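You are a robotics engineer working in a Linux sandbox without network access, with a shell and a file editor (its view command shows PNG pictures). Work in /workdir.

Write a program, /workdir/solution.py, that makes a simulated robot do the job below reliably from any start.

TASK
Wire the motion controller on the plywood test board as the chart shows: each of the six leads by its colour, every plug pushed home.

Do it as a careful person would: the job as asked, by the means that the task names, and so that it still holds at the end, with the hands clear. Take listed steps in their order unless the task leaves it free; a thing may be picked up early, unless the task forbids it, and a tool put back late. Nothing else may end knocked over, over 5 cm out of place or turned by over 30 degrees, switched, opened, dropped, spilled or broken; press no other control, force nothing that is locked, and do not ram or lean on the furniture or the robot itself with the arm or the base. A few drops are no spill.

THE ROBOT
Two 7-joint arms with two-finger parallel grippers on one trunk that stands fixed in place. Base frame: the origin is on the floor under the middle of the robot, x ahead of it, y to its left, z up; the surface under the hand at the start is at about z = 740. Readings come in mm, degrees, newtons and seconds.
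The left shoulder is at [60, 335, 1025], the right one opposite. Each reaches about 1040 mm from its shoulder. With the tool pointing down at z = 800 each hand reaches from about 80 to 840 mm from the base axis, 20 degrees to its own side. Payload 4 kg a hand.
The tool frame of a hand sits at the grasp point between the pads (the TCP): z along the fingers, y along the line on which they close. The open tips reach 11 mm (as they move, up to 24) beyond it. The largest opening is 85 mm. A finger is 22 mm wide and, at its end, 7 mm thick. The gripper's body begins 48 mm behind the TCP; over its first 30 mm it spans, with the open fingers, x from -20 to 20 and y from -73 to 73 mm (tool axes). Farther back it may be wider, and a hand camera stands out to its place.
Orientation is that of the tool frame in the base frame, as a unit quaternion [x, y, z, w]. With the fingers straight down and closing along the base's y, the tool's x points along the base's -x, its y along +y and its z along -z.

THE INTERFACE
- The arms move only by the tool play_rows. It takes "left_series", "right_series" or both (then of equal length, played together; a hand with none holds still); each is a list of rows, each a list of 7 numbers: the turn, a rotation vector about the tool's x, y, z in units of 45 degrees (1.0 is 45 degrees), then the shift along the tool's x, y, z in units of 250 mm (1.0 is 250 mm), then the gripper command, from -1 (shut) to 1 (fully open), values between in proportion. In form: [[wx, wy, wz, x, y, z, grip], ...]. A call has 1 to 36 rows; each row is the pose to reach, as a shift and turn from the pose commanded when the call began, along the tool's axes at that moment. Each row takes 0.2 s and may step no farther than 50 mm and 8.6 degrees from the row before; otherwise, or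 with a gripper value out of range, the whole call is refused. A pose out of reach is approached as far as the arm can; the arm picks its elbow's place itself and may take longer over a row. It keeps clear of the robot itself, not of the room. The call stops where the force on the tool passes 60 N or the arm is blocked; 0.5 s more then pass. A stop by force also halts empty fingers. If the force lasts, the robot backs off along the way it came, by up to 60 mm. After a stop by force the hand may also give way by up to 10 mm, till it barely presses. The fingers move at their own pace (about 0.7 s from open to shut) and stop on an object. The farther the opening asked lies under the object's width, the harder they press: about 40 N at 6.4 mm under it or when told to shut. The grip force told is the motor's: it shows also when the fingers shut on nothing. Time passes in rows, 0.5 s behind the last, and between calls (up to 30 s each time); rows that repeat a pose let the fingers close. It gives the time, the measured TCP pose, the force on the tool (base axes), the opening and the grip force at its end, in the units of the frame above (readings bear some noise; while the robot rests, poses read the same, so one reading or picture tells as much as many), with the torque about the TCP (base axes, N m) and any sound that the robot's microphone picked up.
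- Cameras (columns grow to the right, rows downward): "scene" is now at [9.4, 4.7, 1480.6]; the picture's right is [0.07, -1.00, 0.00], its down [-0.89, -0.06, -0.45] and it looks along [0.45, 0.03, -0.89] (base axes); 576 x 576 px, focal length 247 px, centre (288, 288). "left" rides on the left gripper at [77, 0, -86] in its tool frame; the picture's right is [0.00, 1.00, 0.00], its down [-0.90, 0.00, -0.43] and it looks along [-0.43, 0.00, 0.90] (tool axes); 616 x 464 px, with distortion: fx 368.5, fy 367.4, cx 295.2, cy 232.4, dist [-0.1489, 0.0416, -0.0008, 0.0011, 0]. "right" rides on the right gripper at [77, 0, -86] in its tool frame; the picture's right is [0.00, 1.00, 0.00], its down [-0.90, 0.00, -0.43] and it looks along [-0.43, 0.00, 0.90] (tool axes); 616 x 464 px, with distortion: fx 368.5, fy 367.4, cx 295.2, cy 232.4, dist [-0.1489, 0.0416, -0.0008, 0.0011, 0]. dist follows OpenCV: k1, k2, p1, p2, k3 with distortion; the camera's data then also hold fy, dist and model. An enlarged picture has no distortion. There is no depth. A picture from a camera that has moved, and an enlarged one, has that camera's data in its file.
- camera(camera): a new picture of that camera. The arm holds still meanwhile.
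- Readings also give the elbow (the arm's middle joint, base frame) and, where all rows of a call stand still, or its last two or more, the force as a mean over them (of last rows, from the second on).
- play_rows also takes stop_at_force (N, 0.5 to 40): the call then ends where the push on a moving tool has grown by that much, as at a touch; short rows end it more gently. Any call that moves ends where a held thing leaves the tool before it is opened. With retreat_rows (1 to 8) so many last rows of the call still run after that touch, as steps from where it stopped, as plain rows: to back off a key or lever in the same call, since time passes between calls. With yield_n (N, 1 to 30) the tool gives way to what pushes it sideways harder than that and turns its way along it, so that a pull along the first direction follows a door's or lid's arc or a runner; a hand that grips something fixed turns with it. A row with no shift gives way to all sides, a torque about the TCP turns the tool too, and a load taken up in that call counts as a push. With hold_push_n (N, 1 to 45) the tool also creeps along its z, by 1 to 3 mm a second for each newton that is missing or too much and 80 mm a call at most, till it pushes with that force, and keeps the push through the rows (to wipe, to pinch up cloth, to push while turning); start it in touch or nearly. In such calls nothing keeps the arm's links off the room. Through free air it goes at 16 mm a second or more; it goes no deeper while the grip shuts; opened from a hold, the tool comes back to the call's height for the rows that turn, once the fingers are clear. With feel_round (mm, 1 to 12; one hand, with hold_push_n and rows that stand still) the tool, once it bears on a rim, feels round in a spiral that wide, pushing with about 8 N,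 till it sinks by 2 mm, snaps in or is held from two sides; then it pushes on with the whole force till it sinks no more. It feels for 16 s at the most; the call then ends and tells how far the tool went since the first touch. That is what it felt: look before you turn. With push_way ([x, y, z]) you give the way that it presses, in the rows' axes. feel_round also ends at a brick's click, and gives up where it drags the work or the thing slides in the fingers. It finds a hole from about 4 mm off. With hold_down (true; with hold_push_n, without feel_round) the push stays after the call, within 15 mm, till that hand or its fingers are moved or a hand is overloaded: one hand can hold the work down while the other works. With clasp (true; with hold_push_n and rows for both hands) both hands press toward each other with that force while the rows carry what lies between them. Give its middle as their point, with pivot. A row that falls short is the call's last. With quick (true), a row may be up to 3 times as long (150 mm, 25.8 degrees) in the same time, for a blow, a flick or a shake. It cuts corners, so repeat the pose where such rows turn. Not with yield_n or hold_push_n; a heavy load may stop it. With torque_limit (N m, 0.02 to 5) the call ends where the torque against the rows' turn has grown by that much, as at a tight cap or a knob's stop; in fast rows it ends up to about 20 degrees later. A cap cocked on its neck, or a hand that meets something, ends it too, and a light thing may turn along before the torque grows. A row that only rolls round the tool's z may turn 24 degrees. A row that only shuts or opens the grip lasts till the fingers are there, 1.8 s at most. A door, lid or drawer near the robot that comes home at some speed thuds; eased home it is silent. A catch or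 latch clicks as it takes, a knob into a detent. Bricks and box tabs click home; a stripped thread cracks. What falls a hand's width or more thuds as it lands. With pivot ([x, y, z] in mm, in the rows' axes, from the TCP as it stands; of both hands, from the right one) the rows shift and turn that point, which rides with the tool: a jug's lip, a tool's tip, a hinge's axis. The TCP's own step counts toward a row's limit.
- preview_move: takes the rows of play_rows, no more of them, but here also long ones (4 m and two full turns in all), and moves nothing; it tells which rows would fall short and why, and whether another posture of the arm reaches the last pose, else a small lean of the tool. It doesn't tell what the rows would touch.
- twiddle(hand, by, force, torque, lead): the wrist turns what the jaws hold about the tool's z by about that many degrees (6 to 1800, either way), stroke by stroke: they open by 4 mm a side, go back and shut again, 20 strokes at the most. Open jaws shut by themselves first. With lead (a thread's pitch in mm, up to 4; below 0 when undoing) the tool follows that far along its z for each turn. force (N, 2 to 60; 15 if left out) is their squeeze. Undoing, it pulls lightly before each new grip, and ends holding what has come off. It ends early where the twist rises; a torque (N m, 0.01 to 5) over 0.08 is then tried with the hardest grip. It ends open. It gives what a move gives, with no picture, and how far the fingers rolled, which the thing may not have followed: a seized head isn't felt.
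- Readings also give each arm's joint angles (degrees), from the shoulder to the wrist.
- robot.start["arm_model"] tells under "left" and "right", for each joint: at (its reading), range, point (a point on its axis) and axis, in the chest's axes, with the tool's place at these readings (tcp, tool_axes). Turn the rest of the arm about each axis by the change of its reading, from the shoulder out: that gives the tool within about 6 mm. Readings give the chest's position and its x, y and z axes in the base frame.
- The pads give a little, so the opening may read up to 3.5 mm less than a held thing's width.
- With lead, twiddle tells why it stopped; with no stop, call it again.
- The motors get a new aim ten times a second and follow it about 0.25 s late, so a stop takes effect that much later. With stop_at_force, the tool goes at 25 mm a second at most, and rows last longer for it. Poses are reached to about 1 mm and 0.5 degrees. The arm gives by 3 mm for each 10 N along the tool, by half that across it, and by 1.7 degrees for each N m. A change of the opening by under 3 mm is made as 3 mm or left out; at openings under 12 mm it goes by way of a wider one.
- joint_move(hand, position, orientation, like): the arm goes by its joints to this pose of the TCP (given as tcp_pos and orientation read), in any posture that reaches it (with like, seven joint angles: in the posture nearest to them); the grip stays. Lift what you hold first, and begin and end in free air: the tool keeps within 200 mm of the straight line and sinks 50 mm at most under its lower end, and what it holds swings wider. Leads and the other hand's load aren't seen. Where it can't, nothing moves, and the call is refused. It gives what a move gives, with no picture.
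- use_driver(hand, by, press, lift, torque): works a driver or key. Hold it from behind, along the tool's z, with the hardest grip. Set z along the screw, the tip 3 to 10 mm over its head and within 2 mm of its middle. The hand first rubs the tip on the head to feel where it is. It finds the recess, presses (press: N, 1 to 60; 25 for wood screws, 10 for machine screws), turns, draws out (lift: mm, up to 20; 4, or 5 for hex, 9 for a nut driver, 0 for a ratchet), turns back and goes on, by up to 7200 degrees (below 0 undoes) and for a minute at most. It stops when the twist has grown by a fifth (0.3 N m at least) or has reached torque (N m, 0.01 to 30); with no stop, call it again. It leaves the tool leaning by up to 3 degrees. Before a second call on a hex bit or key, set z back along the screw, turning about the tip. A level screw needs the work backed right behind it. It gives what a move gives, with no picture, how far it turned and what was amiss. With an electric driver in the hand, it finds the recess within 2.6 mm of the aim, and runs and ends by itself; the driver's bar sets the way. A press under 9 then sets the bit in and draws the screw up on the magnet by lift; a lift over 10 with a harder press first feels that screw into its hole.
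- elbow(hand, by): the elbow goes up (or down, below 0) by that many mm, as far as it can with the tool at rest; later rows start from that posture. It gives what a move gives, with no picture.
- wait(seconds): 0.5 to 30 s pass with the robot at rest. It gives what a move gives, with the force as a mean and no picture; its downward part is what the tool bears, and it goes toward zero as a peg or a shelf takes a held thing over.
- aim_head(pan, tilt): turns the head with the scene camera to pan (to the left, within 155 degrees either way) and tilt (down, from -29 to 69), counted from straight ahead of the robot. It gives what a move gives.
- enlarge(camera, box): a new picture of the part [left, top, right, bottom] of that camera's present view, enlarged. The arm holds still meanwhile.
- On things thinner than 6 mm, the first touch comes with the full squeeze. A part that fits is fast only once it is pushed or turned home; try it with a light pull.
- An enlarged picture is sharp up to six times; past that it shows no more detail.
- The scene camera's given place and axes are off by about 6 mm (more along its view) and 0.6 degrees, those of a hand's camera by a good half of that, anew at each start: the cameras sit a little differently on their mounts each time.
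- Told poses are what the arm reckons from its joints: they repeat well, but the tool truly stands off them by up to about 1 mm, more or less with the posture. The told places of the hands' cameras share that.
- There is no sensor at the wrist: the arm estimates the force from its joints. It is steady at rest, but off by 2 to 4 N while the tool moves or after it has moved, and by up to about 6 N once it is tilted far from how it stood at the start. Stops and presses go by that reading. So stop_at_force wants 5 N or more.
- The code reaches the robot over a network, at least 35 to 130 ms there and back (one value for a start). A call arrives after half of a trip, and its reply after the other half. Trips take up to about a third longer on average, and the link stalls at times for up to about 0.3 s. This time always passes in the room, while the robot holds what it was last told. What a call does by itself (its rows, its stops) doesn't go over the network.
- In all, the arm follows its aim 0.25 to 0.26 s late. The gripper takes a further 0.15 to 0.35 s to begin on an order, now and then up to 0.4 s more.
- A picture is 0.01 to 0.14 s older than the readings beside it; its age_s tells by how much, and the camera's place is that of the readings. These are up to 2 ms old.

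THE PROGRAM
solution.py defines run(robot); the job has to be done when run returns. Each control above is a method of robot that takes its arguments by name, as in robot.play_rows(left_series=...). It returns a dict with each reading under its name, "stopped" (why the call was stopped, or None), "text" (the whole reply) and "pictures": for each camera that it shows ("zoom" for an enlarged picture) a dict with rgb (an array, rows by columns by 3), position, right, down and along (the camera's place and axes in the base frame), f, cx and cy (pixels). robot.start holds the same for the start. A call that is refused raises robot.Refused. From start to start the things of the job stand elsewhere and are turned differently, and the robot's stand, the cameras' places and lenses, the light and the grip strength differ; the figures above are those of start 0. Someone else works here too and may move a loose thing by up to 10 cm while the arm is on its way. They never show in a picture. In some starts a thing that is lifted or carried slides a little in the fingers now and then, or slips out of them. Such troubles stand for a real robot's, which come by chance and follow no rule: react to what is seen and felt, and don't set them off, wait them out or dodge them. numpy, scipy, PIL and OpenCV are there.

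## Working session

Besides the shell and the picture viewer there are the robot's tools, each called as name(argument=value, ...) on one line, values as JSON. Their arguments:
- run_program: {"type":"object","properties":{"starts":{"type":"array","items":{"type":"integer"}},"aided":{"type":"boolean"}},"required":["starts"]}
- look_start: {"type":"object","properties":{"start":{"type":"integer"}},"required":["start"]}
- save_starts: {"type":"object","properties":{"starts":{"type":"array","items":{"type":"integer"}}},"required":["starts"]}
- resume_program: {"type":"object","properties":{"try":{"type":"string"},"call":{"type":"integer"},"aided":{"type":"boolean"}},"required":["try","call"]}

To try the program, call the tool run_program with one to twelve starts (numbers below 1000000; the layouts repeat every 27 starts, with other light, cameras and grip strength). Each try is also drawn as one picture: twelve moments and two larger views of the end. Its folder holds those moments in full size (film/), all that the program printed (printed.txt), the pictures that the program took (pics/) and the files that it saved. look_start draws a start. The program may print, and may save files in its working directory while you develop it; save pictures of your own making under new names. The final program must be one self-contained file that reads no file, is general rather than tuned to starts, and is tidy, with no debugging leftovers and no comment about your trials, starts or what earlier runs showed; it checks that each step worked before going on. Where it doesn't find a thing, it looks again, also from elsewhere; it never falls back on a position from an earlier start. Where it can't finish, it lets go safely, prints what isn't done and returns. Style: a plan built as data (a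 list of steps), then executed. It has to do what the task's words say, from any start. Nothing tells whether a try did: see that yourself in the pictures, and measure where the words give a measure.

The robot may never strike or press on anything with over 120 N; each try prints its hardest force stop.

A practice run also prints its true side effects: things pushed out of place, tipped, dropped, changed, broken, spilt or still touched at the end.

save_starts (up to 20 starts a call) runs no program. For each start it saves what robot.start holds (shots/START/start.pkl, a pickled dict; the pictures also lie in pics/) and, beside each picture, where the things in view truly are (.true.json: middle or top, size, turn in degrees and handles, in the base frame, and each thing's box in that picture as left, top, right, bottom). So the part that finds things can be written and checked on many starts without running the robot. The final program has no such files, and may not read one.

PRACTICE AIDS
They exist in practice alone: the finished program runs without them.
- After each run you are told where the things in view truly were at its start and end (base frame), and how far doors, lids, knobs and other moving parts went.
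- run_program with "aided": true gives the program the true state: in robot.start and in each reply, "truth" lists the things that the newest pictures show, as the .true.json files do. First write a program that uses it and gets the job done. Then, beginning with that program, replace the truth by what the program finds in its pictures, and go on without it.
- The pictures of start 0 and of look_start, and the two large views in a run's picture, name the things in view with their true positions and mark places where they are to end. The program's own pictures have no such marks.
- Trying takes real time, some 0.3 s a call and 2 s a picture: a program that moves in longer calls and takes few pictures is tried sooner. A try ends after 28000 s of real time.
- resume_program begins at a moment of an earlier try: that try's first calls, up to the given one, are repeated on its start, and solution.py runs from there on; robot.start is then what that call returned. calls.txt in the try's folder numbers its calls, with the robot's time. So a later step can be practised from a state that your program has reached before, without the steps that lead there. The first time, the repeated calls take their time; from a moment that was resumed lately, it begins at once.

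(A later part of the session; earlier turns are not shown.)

```bash
cd /workdir; cat src/e_job.py
```

```text
# ---------------------------------------------------------------- the job

TABLE_Z = 740.0             # about; the survey of the board tells it more closely
LEAN = 35.0                 # of the tool against the plug that it pushes
PUSH = 20.0
HANGING_HEIGHT = 45.0       # of a hanging plug's front over the table
CARRYING_HEIGHT = 230.0     # of a held plug's front over the table
STILLING_TIME = 10.0        # seconds in which a hanging lead comes to rest
TRAVEL_HEIGHT = 260.0       # over the table: clear of the leads that are plugged in
FINGER_THICKNESS = 7.8
PARKS = {'left': np.array([480.0, 340.0, 1060.0]), 'right': np.array([480.0, -290.0, 1060.0])}

# The grasp for pushing: the plug's pose in the tool's axes.  Its cord leaves past the gripper's body.
PUSH_GRASP = Pose(np.array([6.45, 0.0, 32.0]), turn(LEFT * LEAN))


@dataclass
class Hold:
    """What a hand holds, and how the other end of the lead hangs from it."""
    width: float
    side: np.ndarray            # where the upright tool's camera is when the hanging plug is square to the board
    drop: np.ndarray            # the hanging plug's front, in the upright tool's axes
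    plug: Pose = None           # in the tool's axes, if it is held fit for pushing
    in_socket: bool = False


Grasp = namedtuple('Grasp', 'merit place cord opening behind')


class Job:
    """The steps of the job.  Each does only what is still missing, so that it can be taken again."""

    def __init__(self, robot):
        self.cell = Cell(robot)
        self.arms = self.cell.arms
        self.board = None
        self.wired = set()

    # ---- places

    @property
    def table_z(self):
        return self.board.place[2] - BOARD_HEIGHT

    @property
    def station(self):
        """The bare spot of the table, in front of the board, over which leads are hung."""
        return self.board.place - 150 * AHEAD - BOARD_HEIGHT * UP

    def socket(self, name):
        return Pose(self.board.place + self.board.axes @ SOCKETS[name], self.board.axes)

    def socket_for(self, arm, lead):
        return lead.device if arm is self.cell.left else lead.controller

    def kind_for(self, arm, lead):
        """The plug's kind with its x toward the side to which the arm leans."""
        kind = lead.kind
        return kind._replace(width=kind.height, height=kind.width) if arm is self.cell.left else kind

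    def over_table(self, place, height):
        return np.array([place[0], place[1], self.table_z + height])

    def on_bare_table(self, points):
        offset = points[..., :2] - self.board.place[:2]
        return ~np.all(np.abs(offset - BOARD_MIDDLE) < BOARD_HALF_SIZE, axis=-1)

    # ---- ways

    def rise(self, arm, height=TRAVEL_HEIGHT):
        if arm.place[2] < self.table_z + height - 1:
            place = self.over_table(arm.place, height)
            arm.move(place, arm.within_reach(place, arm.axes))

    def travel(self, arm, place, axes):
        """Take an empty hand up, over and down to a pose."""
        self.rise(arm)
        above = self.over_table(place, max(TRAVEL_HEIGHT, place[2] - self.table_z))
        arm.go(above, arm.within_reach(above, axes), 45)
        if above[2] > place[2]:
            arm.move(place, axes)

    def park(self):
        """Take the hands out of the head's view."""
        for arm in self.arms:
            if self.board:
                self.rise(arm)
            arm.swing_to(PARKS[arm.hand], leaning(LEFT))

    # ---- getting to know the place

    def find_board(self):
        self.park()
        for pan, tilt in ((4, 52), (30, 52), (-25, 52), (4, 66)):
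            self.cell.call('aim_head', pan=pan, tilt=tilt)
            picture = self.cell.overview = self.cell.look('scene')
            picture.table_colour = picture.colour_at((np.array([400, 50, TABLE_Z]) + grid((60, 4), (250, 4), (0, 1)))[None])
            self.cell.table_colour['scene'] = picture.table_colour
            board, sureness = spot_board(picture, TABLE_Z)
            if sureness > 0.55:
                self.board = board
                return
        raise Setback('the board is not to be seen')

    def calibrate(self, hand):
        """Learn the table's colour in a hand's camera, and from the fingertips where that camera truly sits."""
        arm = getattr(self.cell, hand)
        for offset in (0, 50, -50):
            self.travel(arm, self.station + offset * LEFT + 90 * UP, leaning(LEFT))
            arm.grip(30)
            arm.camera_shift, tool = np.zeros(3), Pose(*arm.measured)
            picture = arm.look(tool.place + 18 * tool.axes[:, 2], 45)
            between = tool.place + (grid((12, 2), (6, 2), (0, 1)) + [0, 0, 20]) @ tool.axes.T
            picture.table_colour = self.cell.table_colour[hand] = picture.colour_at(between[None])
            seen, support = fit_fingers(picture, tool, arm.width)
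            if support > 0.6:
                arm.camera_shift = (tool.place - seen.place) @ tool.axes
                break
        else:
            raise Setback(f'the {hand} camera does not show the fingertips')
        self.travel(arm, PARKS[hand], leaning(LEFT))

    def survey(self):
        """Fix the board's pose from the holes of its sockets."""
        arm = self.cell.right
        arm.grip(OPEN)
        for offset in ((-70, 0, 130), (-80, 25, 160), (-60, -25, 150)):
            self.travel(arm, self.board.place + offset, leaning(arm.side, LEAN))
            board, support = fit_board([arm.look()], self.board)
            if support > 0.7:
                self.board = board
                return
        raise Setback('the sockets are not where the board should have them')

    # ---- picking a lead off the table

    def find_lead(self, lead):
        """Where the head's camera sees the plugs of a lead."""
        self.park()
        looks = [(20, 260), (20, -260), (-200, 0), (-150, 400), (-150, -400), (250, 400), (250, -400)]
        for offset in looks:
            picture = self.cell.look('scene', self.over_table(self.board.place + [*offset, 0], 0), 520)
            plugs = spot_plugs(picture, lead, self.table_z, self.on_bare_table)
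            if plugs and plugs[0][0] > 0.7:
                return [plug for _, plug in plugs]
        raise Setback(f'the {lead.colour} lead is not to be seen')

    def picking_axes(self, arm, place, cord):
        """The tool nearly upright, its camera over the cord, and leant away from the chart if that is near."""
        lean = np.interp(place[0] - self.board.place[0], [110, 170], [0, 8])
        return arm.within_reach(place, turn(LEFT * -lean) @ leaning(cord))

    def grasps(self, picture, lead, plug):
        """The ways to take a lying plug, by its body or by the cord behind it, with their merits."""
        like, free = picture.likeness(lead.colour), picture.likeness('table')
        plug, _ = fit_outline([(picture, like)], plug_outline(lead.kind), plug, [5, 0.3, 5, 3, 10, 0.1], (3, 2, 1.5, 1))
        across, cord = level(plug.axes[:, 0]), -level(plug.axes[:, 2])
        for behind, width, height, merit in ((0, lead.kind.width, 6, 1.0), (40, 4, 2, 0.6), (60, 4, 2, 0.5)):
            place = self.over_table(centre_of(plug) + behind * cord, height)
            if behind:
                offsets = np.arange(-8, 8.1, 0.5)
                strip = place + offsets[:, None] * across + np.arange(-6, 6.1)[:, None, None] * cord
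                profile = np.convolve(picture.sample(like, strip).mean(0), np.ones(7) / 7, 'same') - np.abs(offsets) / 50
                if profile.max() < 0.4:
                    continue
                place = place + offsets[profile.argmax()] * across
            for gap in (7, 3.5):
                sideways = np.arange(width / 2 + 3, width / 2 + gap + FINGER_THICKNESS + 1.5)
                prints = (place + np.r_[sideways, -sideways][:, None] * across
                          + np.arange(-12, 12.1, 1.5)[:, None, None] * cord)
                blocked = 1 - (picture.sample(free, prints) * picture.shows(prints) > 0.3).mean()
                far = max(0.0, place[0] - self.board.place[0] - 100) / 400
                yield Grasp(merit + gap / 40 - 8 * blocked - far, place, cord, width + 2 * gap, behind)

    def best_grasp(self, arm, lead, near, reach):
        """The best grasp that the hand's camera shows within reach of a place, or None."""
        def allowed(points):
            return np.linalg.norm((points - near)[..., :2], axis=-1) < reach

        picture = arm.look()
        grasps = [grasp for _, plug in spot_plugs(picture, lead, self.table_z, allowed)
                  for grasp in self.grasps(picture, lead, plug)]
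        return max(grasps, key=lambda grasp: grasp.merit, default=None)

    def pick_up(self, lead):
        """Take one end of a lead off the table and lift it till the other end hangs."""
        if any(arm.held for arm in self.arms):
            return
        plug = min(self.find_lead(lead), key=lambda plug: plug.place[0])
        arm = self.cell.left if plug.place[1] > self.board.place[1] else self.cell.right
        grasp = Grasp(0, centre_of(plug), -level(plug.axes[:, 2]), 30, 0)
        arm.grip(grasp.opening)
        for _ in range(4):
            place = self.over_table(grasp.place, 110)
            axes = self.picking_axes(arm, place, grasp.cord)
            if np.linalg.norm(place - arm.place) > 150:
                self.travel(arm, place, axes)
            else:
                arm.move(place, axes)
            last, grasp = grasp, self.best_grasp(arm, lead, grasp.place, 160)
            if grasp is None:
                raise Setback(f'the {lead.colour} lead is no longer where it was seen')
            if np.linalg.norm(grasp.place - last.place) < 3 + 47 * (last.merit == 0):
                break
        axes = self.picking_axes(arm, grasp.place, grasp.cord)
        low = self.over_table(grasp.place, 2.5) - FINGER_TIP * axes[:, 2]
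        low = low + UP * abs(axes[2, 1]) * (grasp.opening / 2 + FINGER_THICKNESS)
        arm.opening = grasp.opening
        arm.move(low + 25 * UP, axes)
        if grasp.behind:
            arm.move(low - 6 * UP, step=3, stop_at_force=6)
            arm.move(arm.place + UP)
        elif arm.move(low, step=5, stop_at_force=8)['stopped'] and arm.place[2] > low[2] + 6:
            raise Setback(f'the fingers met something over the {lead.colour} plug')
        arm.grip(SHUT)
        least, most = (1.5, 6) if grasp.behind else (lead.kind.width - 2, lead.kind.height + 1.5)
        if not least < arm.width < most:
            raise Setback(f'the fingers closed to {arm.width:.0f} mm at the {lead.colour} lead')
        arm.held = Hold(arm.width, -arm.outward, np.array([57.0, 0, 350 - grasp.behind]))
        self.lift(arm)

    def lift(self, arm):
        """Lift what a hand holds till the lead hangs clear, and bring it round the board's corner."""
        self.rise(arm, arm.held.drop[2] + HANGING_HEIGHT + 25)
        if arm.place[0] > self.station[0] + 60:
            corner = np.array([self.station[0], arm.place[1], arm.place[2]])
            arm.move(corner, arm.within_reach(corner, leaning(arm.axes[:, 0])), 25)

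    # ---- getting both plugs into the grasp for pushing

    def showing_pose(self, holder, height=HANGING_HEIGHT):
        """The holder's pose at which the other end of its lead hangs square over the station."""
        axes = leaning(holder.held.side)
        place = self.station + height * UP - axes @ holder.held.drop
        return place, holder.within_reach(place, axes)

    def taking_pose(self, plug, back=0.0, aside=0.0):
        """The tool's pose that has a plug in the grasp for pushing, or so far short of it and toward the robot."""
        axes = plug.axes @ PUSH_GRASP.axes.T
        inward = -np.sign(self.station @ level(axes[:, 1])) * axes[:, 1]
        return plug.place - axes @ PUSH_GRASP.place - back * axes[:, 2] + aside * inward, axes

    def take_other_end(self, lead):
        """Let a hand that does not yet hold a plug fit for pushing take the hanging one."""
        holder = max(self.arms, key=lambda arm: (bool(arm.held and arm.held.plug), bool(arm.held)))
        taker = self.cell.other(holder)
        if taker.held and taker.held.plug:
            return
        if taker.held:
            self.hand_over(taker, holder)
        self.reach_for_hanging(holder, taker, lead)
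        self.take_for_pushing(taker, lead)

    def take_for_pushing(self, arm, lead):
        arm.grip(SHUT)
        if abs(arm.width - self.kind_for(arm, lead).height) > 2.2:
            raise Setback(f'the fingers closed to {arm.width:.0f} mm on the {lead.colour} plug')
        arm.held = Hold(arm.width, arm.side, np.array([-57.0, 0, 300]), PUSH_GRASP)

    def hand_over(self, giver, holder):
        """The holder goes up while the giver comes down, sets its plug on the table and draws back from the cord."""
        away = level(leaning(giver.held.side) @ -giver.held.drop)
        leant = turn(np.cross(UP, away) * LEAN) @ leaning(giver.held.side)
        self.cell.move({holder: (self.station + 100 * holder.side + 230 * UP, leaning(holder.side, LEAN)),
                        giver: (self.station + 130 * away + 230 * UP, leant)})
        self.check_hold()
        self.cell.move({holder: self.showing_pose(holder, -15), giver: (self.station + 100 * away + 55 * UP, leant)})
        giver.held = None
        giver.grip(45)
        giver.move(giver.place - 110 * giver.axes[:, 2], step=20)
        self.travel(giver, self.station + 210 * giver.outward + TRAVEL_HEIGHT * UP, leaning(giver.side, LEAN))

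    def reach_for_hanging(self, holder, taker, lead):
        """Set the taker's open fingers round the hanging plug, once that hangs still, square and within reach."""
        kind, square = self.kind_for(taker, lead), upright(self.station + HANGING_HEIGHT * UP, taker.side)
        rolls, twist = (range(-45, 45, 15), 20) if lead.kind is BLOCK else ((0,), 0.1)
        for _ in range(5):
            holder.go(*self.showing_pose(holder), 20)
            taker.opening = 60
            self.travel(taker, *self.taking_pose(square, 90, 80))
            self.cell.call('wait', seconds=STILLING_TIME)
            self.check_hold()
            pictures = [taker.look(square.place, 170)]
            plug, support = fit_plug(pictures, lead.colour, kind, square, ((70, 2), (60, 12)), [20, 20, 20, 4, 1, twist], rolls)
            if support < 0.45:
                self.put_down(holder)
                raise Setback(f'the {lead.colour} plug does not hang where it should')
            roll, off = (tilt_and_yaw(plug.axes)[1] - tilt_and_yaw(square.axes)[1] + 45) % 90 - 45, plug.place - square.place
            plug = Pose(plug.place, turn(tilt_and_yaw(plug.axes)[0]) @ turn(UP * roll) @ square.axes)
            if abs(roll) < 20 and np.abs(off).max() < 35:
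                taker.move(*self.taking_pose(plug, 90), step=25)
                taker.move(*self.taking_pose(plug, 35), step=25)
                pictures.append(taker.look(centre_of(plug), 70))
                plug, support = fit_plug(pictures, lead.colour, kind, plug, ((4, 1), (30, 1.5)), [9, 9, 9, 4, 2.5, twist])
                if lead.kind is BLOCK and support > 0.5 and nose_is_broad(pictures[1], plug) != (kind.height > kind.width):
                    roll += 90
                elif support > 0.5:
                    taker.move(*self.taking_pose(plug), step=15)
                    seen, _ = fit_plug([taker.look(centre_of(plug), 70)], lead.colour, kind, plug, ((12, 1), (0, 1)),
                                       [0.01, 3, 3, 3, 0.1, 0.1])
                    if np.linalg.norm(seen.place - plug.place) < 3:
                        return
                taker.move(*self.taking_pose(plug, 110), step=25)
            holder.held.drop = holder.held.drop + off @ leaning(holder.held.side)
            sides = [s * turn(UP * -roll) @ holder.held.side for s in (1, -1)]
            holder.held.side = min(sides, key=lambda side: leaning(side) @ holder.held.drop @ (holder.outward + holder.side))
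        self.put_down(holder)
        raise Setback(f'the {lead.colour} plug does not hang still and square')

    # ---- plugging in

    def pushing_pose(self, arm, lead, front):
        """The tool's pose that has its plug upright and square to the socket, with its front at a place."""
        yaw = 30 if arm is self.cell.left and lead.kind is not BLOCK else 0       # keeps the camera off the motors
        axes = leaning(turn(UP * yaw) @ self.board.axes @ arm.side, LEAN)
        return front - axes @ PUSH_GRASP.place, axes

    def carry_to(self, lead, fronts):
        self.cell.move({arm: self.pushing_pose(arm, lead, front) for arm, front in fronts.items()}, 30)
        self.check_hold()

    def over_station(self):
        """Where the two plugs are held before they cross the board."""
        return {self.cell.left: self.station + [50, 60, CARRYING_HEIGHT],
                self.cell.right: self.station + [-80, -40, CARRYING_HEIGHT]}

    def carry(self, lead):
        """Bring both plugs over their sockets."""
        sockets = {arm: self.socket(self.socket_for(arm, lead)).place for arm in self.arms}
        self.carry_to(lead, self.over_station())
        self.carry_to(lead, {arm: self.over_table(place, CARRYING_HEIGHT) for arm, place in sockets.items()})
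        self.carry_to(lead, {arm: place + (lead.kind.nose + 45) * UP for arm, place in sockets.items()})

    def aim(self, arm, lead):
        """Set a plug's nose just over its socket, by two pictures from different heights."""
        socket, pictures = self.socket(self.socket_for(arm, lead)), []
        for height in (45, 10):
            self.carry_to(lead, {arm: socket.place + (lead.kind.nose + height) * UP})
            pictures.append(arm.look(socket.place, 50))
            socket, support = fit_socket(pictures, socket, lead.kind.hole)
            if support < 0.5:
                raise Setback(f'the socket {self.socket_for(arm, lead)} is not clear to see')
        self.carry_to(lead, {arm: socket.place + (lead.kind.nose + 3) * UP})

    def press(self, arm, poses, force, **options):
        """Play poses while pressing straight down, and return what the robot tells of it."""
        reply = self.cell.play({arm: poses}, hold_push_n=force, push_way=(arm.axes.T @ -UP).tolist(), **options)
        arm.take_measured_pose()
        return reply['text']

    def plug_in(self, lead, hand):
        """Feel a plug into its socket and push it till it snaps home; one that binds on the way is rocked."""
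        arm = getattr(self.cell, hand)
        for spiral in (5, 8):
            self.aim(arm, lead)
            arm.held.in_socket = True
            told = self.press(arm, [(arm.place, arm.axes)] * 3, PUSH, feel_round=spiral)
            sunk = re.search(r'first touch: \[.*?, *(-?[\d.]+)\]', told)
            if 'snap' not in told and sunk and float(sunk[1]) < -1.2:
                angles = np.interp(np.arange(35), [1, 8, 10, 24, 26, 33], [0, 7, 7, -7, -7, 0])
                rocking = [(arm.place, arm.axes @ turn(LEFT * angle)) for angle in angles]
                told = self.press(arm, rocking, PUSH, pivot=PUSH_GRASP.place.tolist())
                self.press(arm, [(arm.place, arm.axes)] * 8, 2)
            if 'snap' in told:
                return
            self.unplug(arm)
        arm.held.plug = None
        raise Setback(f'the {lead.colour} plug does not go into {self.socket_for(arm, lead)}')

    def unplug(self, arm):
        arm.move(arm.place + 40 * UP, step=5)
        arm.held.in_socket = False

    def let_go(self, lead):
        """Open both hands and draw them back along their fingers."""
        for arm in self.arms:
            arm.held = None
            arm.grip(30)
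        self.wired.add(lead)
        self.cell.move({arm: (arm.place - 120 * arm.axes[:, 2], arm.axes) for arm in self.arms}, 20)

    # ---- setbacks

    def check_hold(self):
        """Notice whatever has left the fingers."""
        lost = [arm for arm in self.arms if arm.held and arm.width < arm.held.width / 2]
        for arm in lost:
            arm.held = None
        if lost:
            raise Setback(f'the lead has slipped from the {lost[0].hand} hand')

    def recover(self, lead):
        """After a setback, take empty hands out of the way and what is still held back to the station."""
        self.check_hold()
        holders = [arm for arm in self.arms if arm.held]
        for arm in self.arms:
            if not arm.held:
                self.withdraw(arm)
            elif arm.held.in_socket:
                self.unplug(arm)
        if len(holders) == 1:
            self.lift(holders[0])
        elif holders and any(arm.place[0] > self.station[0] + 100 for arm in holders):
            self.cell.move({arm: (self.over_table(arm.place, CARRYING_HEIGHT + 30), arm.axes) for arm in holders}, 30)
            self.carry_to(lead, self.over_station())

    def withdraw(self, arm):
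        """Open an empty hand and take it back along its fingers and out of the way."""
        if np.linalg.norm(arm.place - PARKS[arm.hand]) > 5:
            arm.grip(max(30, arm.width))
            if arm.place[2] < self.table_z + 150:
                arm.move(arm.place - 100 * arm.axes[:, 2], step=20)
            self.travel(arm, PARKS[arm.hand], leaning(LEFT))

    def put_down(self, holder):
        """Lay a lead that hangs from one hand on the bare table in front of the board."""
        self.withdraw(self.cell.other(holder))
        self.lift(holder)
        away = -leaning(holder.held.side) @ holder.held.drop * [1, 1, 0]
        place, axes = self.showing_pose(holder)
        holder.move(place - 90 * holder.outward, axes, 25)
        holder.move(self.station + 110 * holder.outward + away * [1, 0, 0] + 55 * UP, leaning(holder.held.side), 20)
        holder.held = None
        self.withdraw(holder)

    def give_up(self, lead):
        """Leave a lead on the table and the hands empty."""
        self.recover(lead)
        left, right = self.arms
        if left.held and right.held:
            self.hand_over(*((left, right) if left.held.drop[0] > 0 else (right, left)))
        for arm in self.arms:
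            if arm.held:
                self.put_down(arm)


# ---------------------------------------------------------------- the plan

# The steps of a stage are taken in their order; after a setback, the stage is taken again from its first step.
Stage = namedtuple('Stage', 'name lead steps')
ATTEMPTS = 7

PLAN = [Stage('finding the board', None, [('find_board',), ('calibrate', 'left'), ('calibrate', 'right'), ('survey',)]),
        *(Stage(f'the {lead.colour} lead from {lead.controller} to {lead.device}', lead,
                [('pick_up', lead), ('take_other_end', lead), ('take_other_end', lead), ('carry', lead),
                 ('plug_in', lead, 'left'), ('plug_in', lead, 'right'), ('let_go', lead)]) for lead in CHART),
        Stage('clearing the hands', None, [('park',)])]


def carry_out(job, stage):
    """Take the steps of a stage, as often as it needs; tells whether they were done."""
    for attempt in range(ATTEMPTS):
        try:
            if attempt and stage.lead:
                job.recover(stage.lead)
            for step, *arguments in stage.steps:
                getattr(job, step)(*arguments)
            return True
        except Setback as setback:
            print(f'Setback with {stage.name}: {setback}.')
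    return False


def run(robot):
    job = Job(robot)
    for stage in PLAN:
        if not carry_out(job, stage):
            print(f'Not done: {stage.name}.')
            if stage.lead is None:
                return
            carry_out(job, stage._replace(steps=[('give_up', stage.lead)]))
```

```bash
cd /workdir; cat dev/debug.py dev/build.sh dev/lg.sh dev/common.py dev/w1.py dev/pk.py dev/v1.py; ls runs | tail -20; du -sh runs; df -h . | tail -1
```

```text
# ======== development wrapper
import pickle, time, traceback, functools
DEBUG_PICTURES = True
np.set_printoptions(precision=1, suppress=True, linewidth=220)
LOG = open('log.txt', 'w'); CTX = {'n': 0, 'job': None, 'tag': '', 'truth': []}
def log(*a):
    j = CTX['job']; print('%6.1f' % (j.cell.readings['time_s'] if j else 0), *a, file=LOG); LOG.flush()
def short(v):
    if isinstance(v, Arm): return v.hand
    if isinstance(v, Lead): return v.colour
    if isinstance(v, Pose): return f'<{v.place} z{np.round(v.axes[:,2]*57.3,0)} x{np.round(v.axes[:,0]*57.3,0)}>'
    if isinstance(v, Picture): return f'pic{getattr(v,"n","")}'
    if isinstance(v, Grasp): return f'Grasp({v.merit:.2f} {v.place} {v.opening} {v.behind})'
    if isinstance(v, PlugKind): return f'K{v.width}'
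    if isinstance(v, (list, tuple)): return '[' + ' '.join(short(x) for x in v[:4]) + ']'
    if isinstance(v, float): return '%.2f' % v
    if callable(v): return ''
    return str(v).replace('\n', '')
_look = Cell.look
def look(self, camera, at=None, field=None, shift=np.zeros(3)):
    p = _look(self, camera, at, field, shift); CTX['n'] += 1; p.n = CTX['n']
    d = dict(p.__dict__); d['rgb'] = np.round(d['rgb']).astype('u1'); d['tag'] = CTX['tag']; d['truth'] = CTX['truth']
    if camera != 'scene':
        a = getattr(self, camera); d['tool'] = a.measured; d['width'] = a.width
    pickle.dump(d, open(f'p{p.n:03d}_{camera}.pkl', 'wb'))
    return p
Cell.look = look
_call = Cell.call
def call(self, tool, **k):
    r = _call(self, tool, **k)
    t = r.get('truth')
    if t: CTX['truth'] = t['things'] if isinstance(t, dict) else t
    extra = [l[:150] for l in r['text'].split('\n') if l and not l.startswith(('left', 'right', 'chest', 'head', 'time'))]
    if extra or 'hold_push_n' in k: log('      !', tool, {a: b for a, b in k.items() if 'series' not in a and a != 'push_way'}, extra)
    return r
Cell.call = call
def truth_of(colour):
    return [(np.array(t['centre']), t.get('yaw'), t.get('tilt')) for t in CTX['truth'] if t['name'] == colour + ' plug']
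def traced(f, show_args=True):
    @functools.wraps(f)
    def g(*a, **k):
        r = f(*a, **k)
        if f.__name__ == 'fit_plug':
            log('    fit_plug', short(a[0]), '->', short(r), 'd', r[0].place - a[3].place,
                *[f'ERR {r[0].place - 8.5 * r[0].axes[:, 2] - c} yaw {y} tilt {t}' for c, y, t in truth_of(a[1]) if c[2] < 900])
            pickle.dump(dict(pics=[p.n for p in a[0]], colour=a[1], kind=tuple(a[2]), expected=tuple(a[3]), args=a[4:], result=tuple(r[0]), q=r[1]), open(f'f{a[0][-1].n:03d}_plug.pkl', 'wb'))
        elif f.__name__ == 'fit_socket':
            log('    fit_socket', short(a[0]), r[0].place, 'd', r[0].place - a[1].place, 'q %.2f' % r[1])
            pickle.dump(dict(pics=[p.n for p in a[0]], expected=tuple(a[1]), hole=a[2], result=tuple(r[0]), q=r[1]), open(f'f{a[0][-1].n:03d}_socket.pkl', 'wb'))
        else: log('   ', f.__name__, short(a[0]), '->', short(r))
        return r
    return g
for _n in ('fit_plug', 'fit_socket', 'spot_plugs', 'fit_board', 'spot_board', 'nose_is_broad'):
    if _n in globals(): globals()[_n] = traced(globals()[_n])
def step_traced(name):
    f = getattr(Job, name)
    def g(self, *a, **k):
        CTX['job'] = self; CTX['tag'] = name + ' ' + ' '.join(short(x) for x in a if isinstance(x, (Arm, Lead, str)))
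        log('>', CTX['tag'])
        try: r = f(self, *a, **k)
        except Setback as e: log('  SETBACK in', name, e); raise
        if name in DETAIL:
            log('  <', name, short(r), *[f'| {x.hand[0]} {x.measured[0]} w{x.width} F{x.reading("ft_force")} q{np.round(x.reading("joint angles")).astype(int)}' + (f' held {x.held.plug.place}' if x.held and x.held.plug else '') for x in self.arms])
        return r
    setattr(Job, name, g)
DETAIL = ('pick_up', 'reach_for_hanging', 'take_for_pushing', 'press', 'aim', 'hand_over')
def in_hand(job, arm, colour, why):
    p = arm.look(arm.plug.place - 6 * arm.plug.axes[:, 2], 60)
    place, axes = arm.measured
    for c, yaw, tilt in truth_of(colour):
        if np.linalg.norm(c - place) < 60:
            log('    INHAND', why, arm.hand, colour, f'pic{p.n}', 'w', arm.width, 'true centre off (plug axes)', (c - (arm.plug.place - 8.5 * arm.plug.axes[:, 2])) @ arm.plug.axes, 'yaw', yaw, 'tilt', tilt)
def snapshot(job, why, field=620):
    CTX['tag'] = why
    p = job.cell.look('scene', job.board.place + [-20, 0, 60], field); log('    SNAP', why, f'pic{p.n}')
def after(name, hook):
    f = getattr(Job, name)
    @functools.wraps(f)
    def g(self, *a, **k):
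        r = f(self, *a, **k); hook(self, *a); return r
    setattr(Job, name, g)
if DEBUG_PICTURES:
    after('take_for_pushing', lambda j, arm, lead: in_hand(j, arm, lead.colour, 'taken'))
    after('aim', lambda j, arm, lead: in_hand(j, arm, lead.colour, 'aimed'))
    after('hand_over', lambda j, *a: snapshot(j, 'handed'))
    after('park', lambda j: j.board and j.wired and snapshot(j, 'parked', 400))
for _n in [n for n in vars(Job) if callable(vars(Job)[n]) and n in DETAIL + ('find_board', 'calibrate', 'survey', 'find_lead', 'best_grasp', 'carry', 'plug_in', 'let_go', 'unplug', 'recover', 'inspect', 'give_up', 'sweep', 'put_down', 'withdraw')]:
    step_traced(_n)
_run = run
def run(robot):
    try: _run(robot)
    except Exception: log(traceback.format_exc()); print('CRASH', traceback.format_exc()[-300:])
    log('END')
#!/bin/bash
cd /workdir; cat src/[a-f]_*.py "$@" > solution.py; python3 -c "import ast;ast.parse(open('solution.py').read())" && wc -l solution.py
#!/bin/bash
# usage: lg.sh run_dir [width]
cut -c1-${2:-260} $1/log.txt | grep -v "^  File\|^    [a-z~]\|^  *[~^]"
import pickle,glob,json,sys,time,os
for f in sorted(glob.glob('/workdir/src/[a-f]_*.py')): exec(compile(open(f).read(),f,'exec'))
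np.set_printoptions(precision=2, suppress=True, linewidth=200)
def load(f):
    d=pickle.load(open(f,'rb')); p=Picture.__new__(Picture); p.__dict__.update(d); p.rgb=p.rgb.astype('f4'); return p
def truths(s): return json.load(open(f'/workdir/shots/{s%27}/pics/000_scene.true.json'))['things']
def sheet(ims,n,out,sc=1):
    ims=[cv2.resize(np.clip(i,0,255).astype('u1'),None,fx=sc,fy=sc,interpolation=cv2.INTER_AREA) for i in ims]
    ims=[i if i.ndim==3 else np.dstack([i]*3) for i in ims]
    H=max(i.shape[0] for i in ims);W=max(i.shape[1] for i in ims)
    ims=[cv2.copyMakeBorder(i,0,H-i.shape[0],0,W-i.shape[1],0) for i in ims]
    while len(ims)%n: ims.append(np.zeros_like(ims[0]))
    cv2.imwrite(out,np.vstack([np.hstack(ims[i:i+n]) for i in range(0,len(ims),n)])[...,::-1])
exec(open('/workdir/dev/common.py').read())
for r in ('013_start3','013_start12'):
    for f in sorted(glob.glob(f'runs/{r}/f*_plug.pkl')):
        d=pickle.load(open(f,'rb')); n=d['pics'][-1]
        p=load(glob.glob(f'runs/{r}/p{n:03d}_*.pkl')[0])
        res=Pose(*d['result'])
        ts=[t for t in p.truth if t['name']==d['colour']+' plug']
        print(r,n,'fit centre',res.place-res.axes[:,2]*8.5, 'q %.2f'%d['q'])
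        for t in ts:
            if t['centre'][2]<850: print('      ',{k:v for k,v in t.items() if k not in ('name',)})
import sys,cv2,numpy as np,pickle
out,n,sc=sys.argv[1],int(sys.argv[2]),float(sys.argv[3])
ims=[]
for f in sys.argv[4:]:
    im=np.ascontiguousarray(pickle.load(open(f,'rb'))['rgb'][...,::-1])
    im=cv2.resize(im,None,fx=sc,fy=sc,interpolation=cv2.INTER_AREA if sc<1 else cv2.INTER_CUBIC)
    cv2.putText(im,f.split('/')[-1][:-4],(4,16),0,0.55,(0,255,255),2)
    ims.append(im)
H=max(i.shape[0] for i in ims);W=max(i.shape[1] for i in ims)
ims=[cv2.copyMakeBorder(i,0,H-i.shape[0],0,W-i.shape[1],0) for i in ims]
while len(ims)%n: ims.append(np.zeros_like(ims[0]))
cv2.imwrite(out,np.vstack([np.hstack(ims[i:i+n]) for i in range(0,len(ims),n)]))
exec(open('/workdir/dev/common.py').read())
def draw(pic,outline,im=None,col=(255,0,255)):
    im=np.ascontiguousarray(np.clip(pic.rgb*1.4,0,255)) if im is None else im
    for u,v in pic.project(outline.points): cv2.circle(im,(int(round(u*16)),int(round(v*16))),16,col,-1,shift=4)
    return im
def ld(f):
    p=load(f); p.rgb=cv2.GaussianBlur(p.rgb,(0,0),0.8); return p
if __name__=='__main__':
  ims=[]
  for s in (3,12,19,22):
    for h in ('right','left'):
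        for w in (30,50):
            p=ld(f'runs/011_start{s}/{h}_f{w}.pkl'); tool=Pose(*p.tool)
            p.table_colour=p.colour_at((tool.place+tool.axes[:,2]*20+grid((12,2),(6,2),(0,1))@tool.axes.T)[None])
            t=time.time(); pose,q=fit_fingers(p,tool,p.width)
            print(s,h,w,p.width,np.exp(p.table_colour),(tool.place-pose.place)@tool.axes,round(q,2),round(time.time()-t,2))
            if s in (3,22): ims.append(draw(p,finger_outline(p.width)(p,pose)))
  sheet(ims,4,'out/a.png',0.75)
008_start0
008_start27
009_start0
009_start27
010_start0
010_start27
011_start12
011_start19
011_start22
011_start3
012_start12
012_start3
013_start12
013_start3
014_start12
014_start19
014_start22
014_start3
014_start5
014_start9
1.2G	runs
/dev/vda        252G  2.7G   79G   4% /
```

```bash
cd /workdir; cat dev/fake.py
```

```text
"""kinematic fake robot: checks logic and reach without pictures"""
exec(open('/workdir/dev/common.py').read())
import random
class Fake:
    class Refused(Exception): pass
    def __init__(s,n,slip=0):
        s.start=pickle.load(open(f'/workdir/shots/{n}/start.pkl','rb')); s.r=dict(s.start); s.t=0; s.slip=slip
        s.ch={h:Chain(s.start,h) for h in ('left','right')}
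        s.q={h:np.array(s.start[h+'_joint angles']) for h in s.ch}
        s.pose={h:(np.array(s.start[h+'_tcp_pos']),Rotation.from_quat(s.start[h+'_orientation']).as_matrix()) for h in s.ch}
        s.w={h:85. for h in s.ch}; s.want=13; s.minmargin=99; s.notes=[]; s.bad={}
    def reply(s,text='',stopped=None):
        r=dict(s.r); r.update(text=text,stopped=stopped,time_s=s.t)
        for h in s.ch:
            r[h+'_tcp_pos']=s.pose[h][0].tolist(); r[h+'_orientation']=Rotation.from_matrix(s.pose[h][1]).as_quat().tolist()
            r[h+'_joint angles']=s.q[h].tolist(); r[h+'_grip_width']=s.w[h]
        return r
    def play_rows(s,**k):
        for h in s.ch:
            rows=k.get(h+'_series')
            if not rows: continue
            p0,R0=s.pose[h]; last=(p0,R0)
            for row in rows:
                p,R=p0+R0@np.array(row[3:6])*250,R0@turn(np.array(row[:3])*45)
                assert np.linalg.norm(p-last[0])<=50 and np.linalg.norm(turn_vector(R@last[1].T))<=8.6,'step'
                last=(p,R); q=s.ch[h].inverse(p,R,s.q[h])
                if q is None: s.notes.append(f"noik {h} {p}"); continue
                # drift toward elbow-up
                s.q[h]=q; m=np.minimum(q-s.ch[h].low,s.ch[h].high-q)
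                if m.min()<3: s.bad.setdefault((h,int(m.argmin())+1,[f.function for f in __import__('inspect').stack()[1:8] if 'e_job' in f.filename][0]),[]).append(round(m.min()))
                if m.min()<s.minmargin: s.minmargin=m.min(); s.where=(h,int(m.argmin())+1,np.round(p))
            s.pose[h]=last; o=(row[6]+1)/2*85
            if o>1: s.w[h]=o
            elif s.w[h]>20: s.w[h]=s.want
            elif random.random()<s.slip: s.w[h]=0.3
        s.t+=0.5+0.2*len(rows or k.get('left_series'))
        if 'feel_round' in k: return s.reply('first touch: [1, 2, -14.0]\nheard: snap' if random.random()>s.slip*10 else 'first touch: [1, 2, -0.1]','x')
        return s.reply()
    def joint_move(s,hand,position,orientation,like):
        s.q[hand]=np.array(like); s.pose[hand]=(np.array(position),Rotation.from_quat(orientation).as_matrix()); s.t+=4; return s.reply()
    def wait(s,seconds): s.t+=seconds; return s.reply()
    def aim_head(s,**k): return s.reply()
def stub(n,robot):
    g=globals(); T=truths(n)
    pic=Picture(robot.start['pictures']['scene']); pic.table_colour=pic.colour_at((np.array([400,50,740.])+grid((60,4),(250,4),(0,1)))[None])
    B,_=_spot_board(pic,740)
    Cell.look=lambda *a,**k: pic
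    g['spot_board']=lambda *a:(B,1.); g['fit_board']=lambda *a:(B,1.); g['fit_fingers']=lambda p,tool,w:(tool,1.)
    g['fit_socket']=lambda p,s,h:(s,1.); g['fit_plug']=lambda p,c,k,e,*a:(e,1. if random.random()>robot.slip*3 else 0.)
    Picture.colour_at=lambda *a:0
    def plugs(lead):
        robot.want=lead.kind.width+.5
        out=[]
        for t in T:
            if t['name']==lead.colour+' plug':
                c=np.array(t['centre'],float); L=[u for u in T if u['name']==lead.colour+' lead']
                d=c-np.array(L[0]['centre']) if L else -np.sign(c[1]-B.place[1])*LEFT
                out.append((1.,lying(c,math.degrees(math.atan2(d[1],d[0])))))
        return out or [(1.,lying(B.place+[30,280,-36],-90))]
    g['spot_plugs']=lambda p,lead,*a:plugs(lead)
    def bg(self,arm,lead,near,reach):
        p=min((p for _,p in plugs(lead)),key=lambda p:np.linalg.norm(centre_of(p)-near)); return Grasp(1.,centre_of(p),-level(p.axes[:,2]),26,0)
    Job.best_grasp=bg
    g['nose_is_broad']=lambda p,plug: (abs(plug.axes[0,0])>.7) != (random.random()<robot.slip*10)
_spot_board=spot_board; _colour_at=Picture.colour_at
if __name__=='__main__':
    slip=float(sys.argv[1])
    for n in map(int,sys.argv[2:]):
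        random.seed(n); Picture.colour_at=_colour_at; r=Fake(n%27,slip); stub(n%27,r); t=time.time(); run(r)
        print('start',n,'sim time %.0f'%r.t,'margin %.0f'%r.minmargin,r.where,r.notes[:3],{k:(len(v),min(v)) for k,v in r.bad.items()},'cpu %.0f'%(time.time()-t),flush=True)
```

View /workdir/start0/pics/000_scene.png

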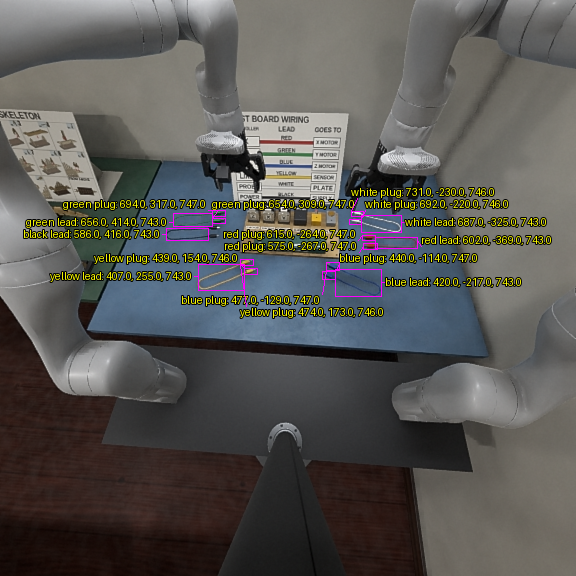

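```bash
cd /workdir; ls runs/014_start12 | head -30; ls runs/014_start12/film 2>/dev/null; grep -n "SNAP\|hand_over" runs/014_start12/log.txt | cut -c1-100 | head -20; dev/lg.sh runs/014_start12 230 | grep -v "stops so far" | sed -n 1,90p
```

```text
calls.txt
f008_plug.pkl
f009_plug.pkl
f010_plug.pkl
f013_plug.pkl
f014_plug.pkl
f015_plug.pkl
film
film.png
log.txt
p001_scene.pkl
p002_left.pkl
p003_right.pkl
p004_right.pkl
p005_scene.pkl
p006_scene.pkl
p007_right.pkl
p008_left.pkl
p009_left.pkl
p010_left.pkl
p011_left.pkl
p012_scene.pkl
p013_right.pkl
p014_right.pkl
p015_right.pkl
pics
printed.txt
solution.py
00_0s.png
01_23s.png
02_43s.png
03_64s.png
04_84s.png
05_111s.png
06_134s.png
07_168s.png
08_198s.png
09_232s.png
10_272s.png
11_310s.png
22: 104.1 > hand_over right left
23: 118.4     SNAP handed pic12
24: 118.4   < hand_over None | l [ 457.1  181.8 1024.3] w12.2 F[ 1.1 -1.   0.9] q[  16   17   -5   9
   0.0 > find_board 
  16.3     spot_board pic1 -> [<[606. 126. 782.] z[ 0.  0. 57.] x[57.  0.  0.]> 0.79]
  16.3 > calibrate left
  27.5 > calibrate right
  40.1 > survey 
  48.8     fit_board [pic4] -> [<[606.6 125.1 780.8] z[ 0.  0. 57.] x[57. -1. -0.]> 0.97]
  48.8 > pick_up white
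  48.8 > find_lead white
  54.6     spot_plugs pic5 -> []
  54.6     spot_plugs pic6 -> [[0.9213908 <[787.4 -98.1 745.3] z[ 6. 57.  0.] x[-57.   6.   0.]>] [0.90736556 <[ 827.9 -104.1  745.3] z[ 6. 57.  0.] x[-57.   6.   0.]>]]
  64.9 > best_grasp right white
  64.9     spot_plugs pic7 -> [[0.95149976 <[811.4 -99.6 745.3] z[ 6. 57.  0.] x[-57.   6.   0.]>] [0.9464478 <[770.9 -93.6 745.3] z[ 6. 57.  0.] x[-57.   6.   0.]>]]
  77.7   < pick_up None | l [ 480.1  340.3 1059.5] w30.4 F[1.6 0.2 0.8] q[ -6  16  -6  86   1  78 -90] | r [ 456.8 -106.4 1158.7] w12.5 F[ 1.1  0.4 -2. ] q[  55   22   44   62  -16  100 -112]
  77.7 > reach_for_hanging right left white
  97.5     fit_plug [pic8] -> [<[456.6 126.7 778.4] z[ -3.  -0. -57.] x[-0. 57. -0.]> 0.98] d [-0.   1.5 -5.4] ERR [  4.  -10.3  -9.1] yaw -82.0 tilt 3
 100.6     fit_plug [pic8 pic9] -> [<[451.2 139.1 787.3] z[ -3.   0. -57.] x[ 0. 57.  0.]> 0.54] d [-5.4 12.5  8.8] ERR [-1.3  2.1 -0.2] yaw -82.0 tilt 3
 101.8     fit_plug [pic10] -> [<[450.9 139.1 787.3] z[ -3.   0. -57.] x[ 0. 57.  0.]> 0.70] d [-0.3 -0.   0. ] ERR [-1.6  2.1 -0.2] yaw -82.0 tilt 3
 101.8   < reach_for_hanging None | l [451.9 151.6 817.6] w60.4 F[2.7 0.2 0.9] q[-10  40 -14 114 -45  38 -54] | r [ 456.9   67.6 1134.5] w12.2 F[ 0.   1.2 -2.5] q[ 46  38   5  36  -3 106  46]
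 101.8 > take_for_pushing left white
 104.1     INHAND taken left white pic11 w 12.2 true centre off (plug axes) [-1.8  0.2  0.4] yaw -90.0 tilt 4
 104.1   < take_for_pushing None | l [451.9 151.7 817.9] w12.2 F[2.8 0.2 0.7] q[-10  40 -14 114 -45  38 -54] held [ 6.5  0.  32. ] | r [ 456.9   67.6 1134.5] w12.2 F[-0.1  1.1 -2.5] q[ 46  38   5  36  -3 106  46]
 104.1 > hand_over right left
 118.4     SNAP handed pic12
 118.4   < hand_over None | l [ 457.1  181.8 1024.3] w12.2 F[ 1.1 -1.   0.9] q[  16   17   -5   90    2   73 -112] held [ 6.5  0.  32. ] | r [456.1 -83.8 998.8] w45.2 F[ 1.3  2.8 -0.9] q[ 43  10  -5 116  46  38  99]
 118.4 > reach_for_hanging left right white
 134.5     fit_plug [pic13] -> [<[491.8 142.7 741.6] z[ -0.   2. -57.] x[-57.  -0.   0.]> 0.54] d [ 35.2  17.6 -42.2] ERR [ 34.8  17.5 -31.9] yaw 97.0 tilt 12
 150.7     fit_plug [pic14] -> [<[476.1 134.2 775.1] z[ -0.   1. -57.] x[-57.  -0.   0.]> 0.49] d [19.5  9.1 -8.7] ERR [ 53.1  28.1 -41.4] yaw 97.0 tilt 12
 153.7     fit_plug [pic14 pic15] -> [<[501.  146.6 757.3] z[ -0.  -0. -57.] x[-57.   0.   0.]> 0.34] d [ 24.8  12.4 -17.8] ERR [ 62.   31.6 -59.2] yaw 99.0 tilt 13
 158.2   SETBACK in reach_for_hanging the right hand fell short of [425. 147. 999.]
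 158.2 > recover white
 158.2 > withdraw right
 160.7   SETBACK in withdraw the right hand fell short of [ 480. -290. 1060.]
 160.7   SETBACK in recover the right hand fell short of [ 480. -290. 1060.]
 160.7 > recover white
 160.7 > withdraw right
 163.2   SETBACK in withdraw the right hand fell short of [ 480. -290. 1060.]
 163.2   SETBACK in recover the right hand fell short of [ 480. -290. 1060.]
 163.2 > recover white
 163.2 > withdraw right
 165.7   SETBACK in withdraw the right hand fell short of [ 480. -290. 1060.]
 165.7   SETBACK in recover the right hand fell short of [ 480. -290. 1060.]
 165.7 > recover white
 165.7 > withdraw right
 168.9   SETBACK in withdraw the right hand fell short of [ 480. -290. 1060.]
 168.9   SETBACK in recover the right hand fell short of [ 480. -290. 1060.]
 168.9 > recover white
 168.9 > withdraw right
 170.6   SETBACK in withdraw the right hand fell short of [ 480. -290. 1060.]
 170.6   SETBACK in recover the right hand fell short of [ 480. -290. 1060.]
 170.6 > recover white
 170.6 > withdraw right
 172.4   SETBACK in withdraw the right hand fell short of [ 480. -290. 1060.]
 172.4   SETBACK in recover the right hand fell short of [ 480. -290. 1060.]
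 172.4 > give_up white
 172.4 > recover white
 172.4 > withdraw right
 174.1   SETBACK in withdraw the right hand fell short of [ 480. -290. 1060.]
 174.1   SETBACK in recover the right hand fell short of [ 480. -290. 1060.]
 174.1   SETBACK in give_up the right hand fell short of [ 480. -290. 1060.]
 174.1 > recover white
 174.1 > withdraw right
 175.9   SETBACK in withdraw the right hand fell short of [ 480. -290. 1060.]
 175.9   SETBACK in recover the right hand fell short of [ 480. -290. 1060.]
 175.9 > recover white
 175.9 > withdraw right
 177.6   SETBACK in withdraw the right hand fell short of [ 480. -290. 1060.]
 177.6   SETBACK in recover the right hand fell short of [ 480. -290. 1060.]
 177.6 > recover white
 177.6 > withdraw right
 179.3   SETBACK in withdraw the right hand fell short of [ 480. -290. 1060.]
 179.3   SETBACK in recover the right hand fell short of [ 480. -290. 1060.]
 179.3 > recover white
 179.3 > withdraw right
 181.1   SETBACK in withdraw the right hand fell short of [ 480. -290. 1060.]
 181.1   SETBACK in recover the right hand fell short of [ 480. -290. 1060.]
 181.1 > recover white
 181.1 > withdraw right
 182.9   SETBACK in withdraw the right hand fell short of [ 480. -290. 1060.]
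 182.9   SETBACK in recover the right hand fell short of [ 480. -290. 1060.]
 182.9 > recover white
 182.9 > withdraw right
 184.6   SETBACK in withdraw the right hand fell short of [ 480. -290. 1060.]
 184.6   SETBACK in recover the right hand fell short of [ 480. -290. 1060.]
 184.6 > pick_up yellow
 184.6   < pick_up None | l [ 402.7  152.9 1147.4] w12.2 F[ 1.4 -2.3 22.9] q[  22   10   -7   77    1   92 -118] held [ 6.5  0.  32. ] | r [426.3 146.4 998.5] w60.0 F[  0.8   4.2 -24.3] q[ 53  36 -27  80  55  69  84]
 184.6 > reach_for_hanging left right yellow
 186.3   SETBACK in reach_for_hanging the left hand fell short of [ 402.  155. 1135.]
 186.3 > recover yellow
 186.3 > withdraw right
 188.1   SETBACK in withdraw the right hand fell short of [ 480. -290. 1060.]
```

View /workdir/runs/014_start12/film/05_111s.png

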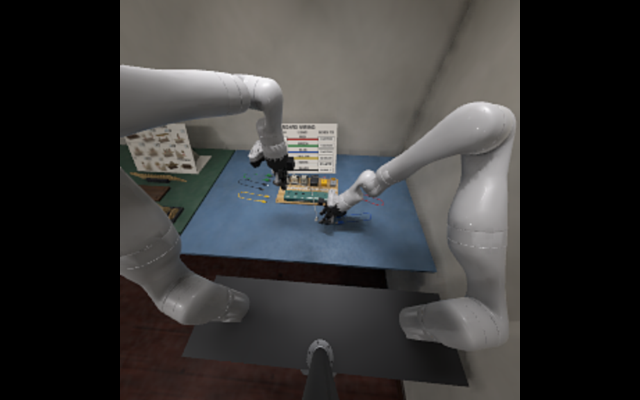

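```bash
cd /workdir; python3 dev/pk.py out/a.png 3 0.8 runs/014_start12/p008_left.pkl runs/014_start12/p009_left.pkl runs/014_start12/p011_left.pkl runs/014_start12/p012_scene.pkl runs/014_start12/p013_right.pkl runs/014_start12/p014_right.pkl
```

```text
(no output)
```

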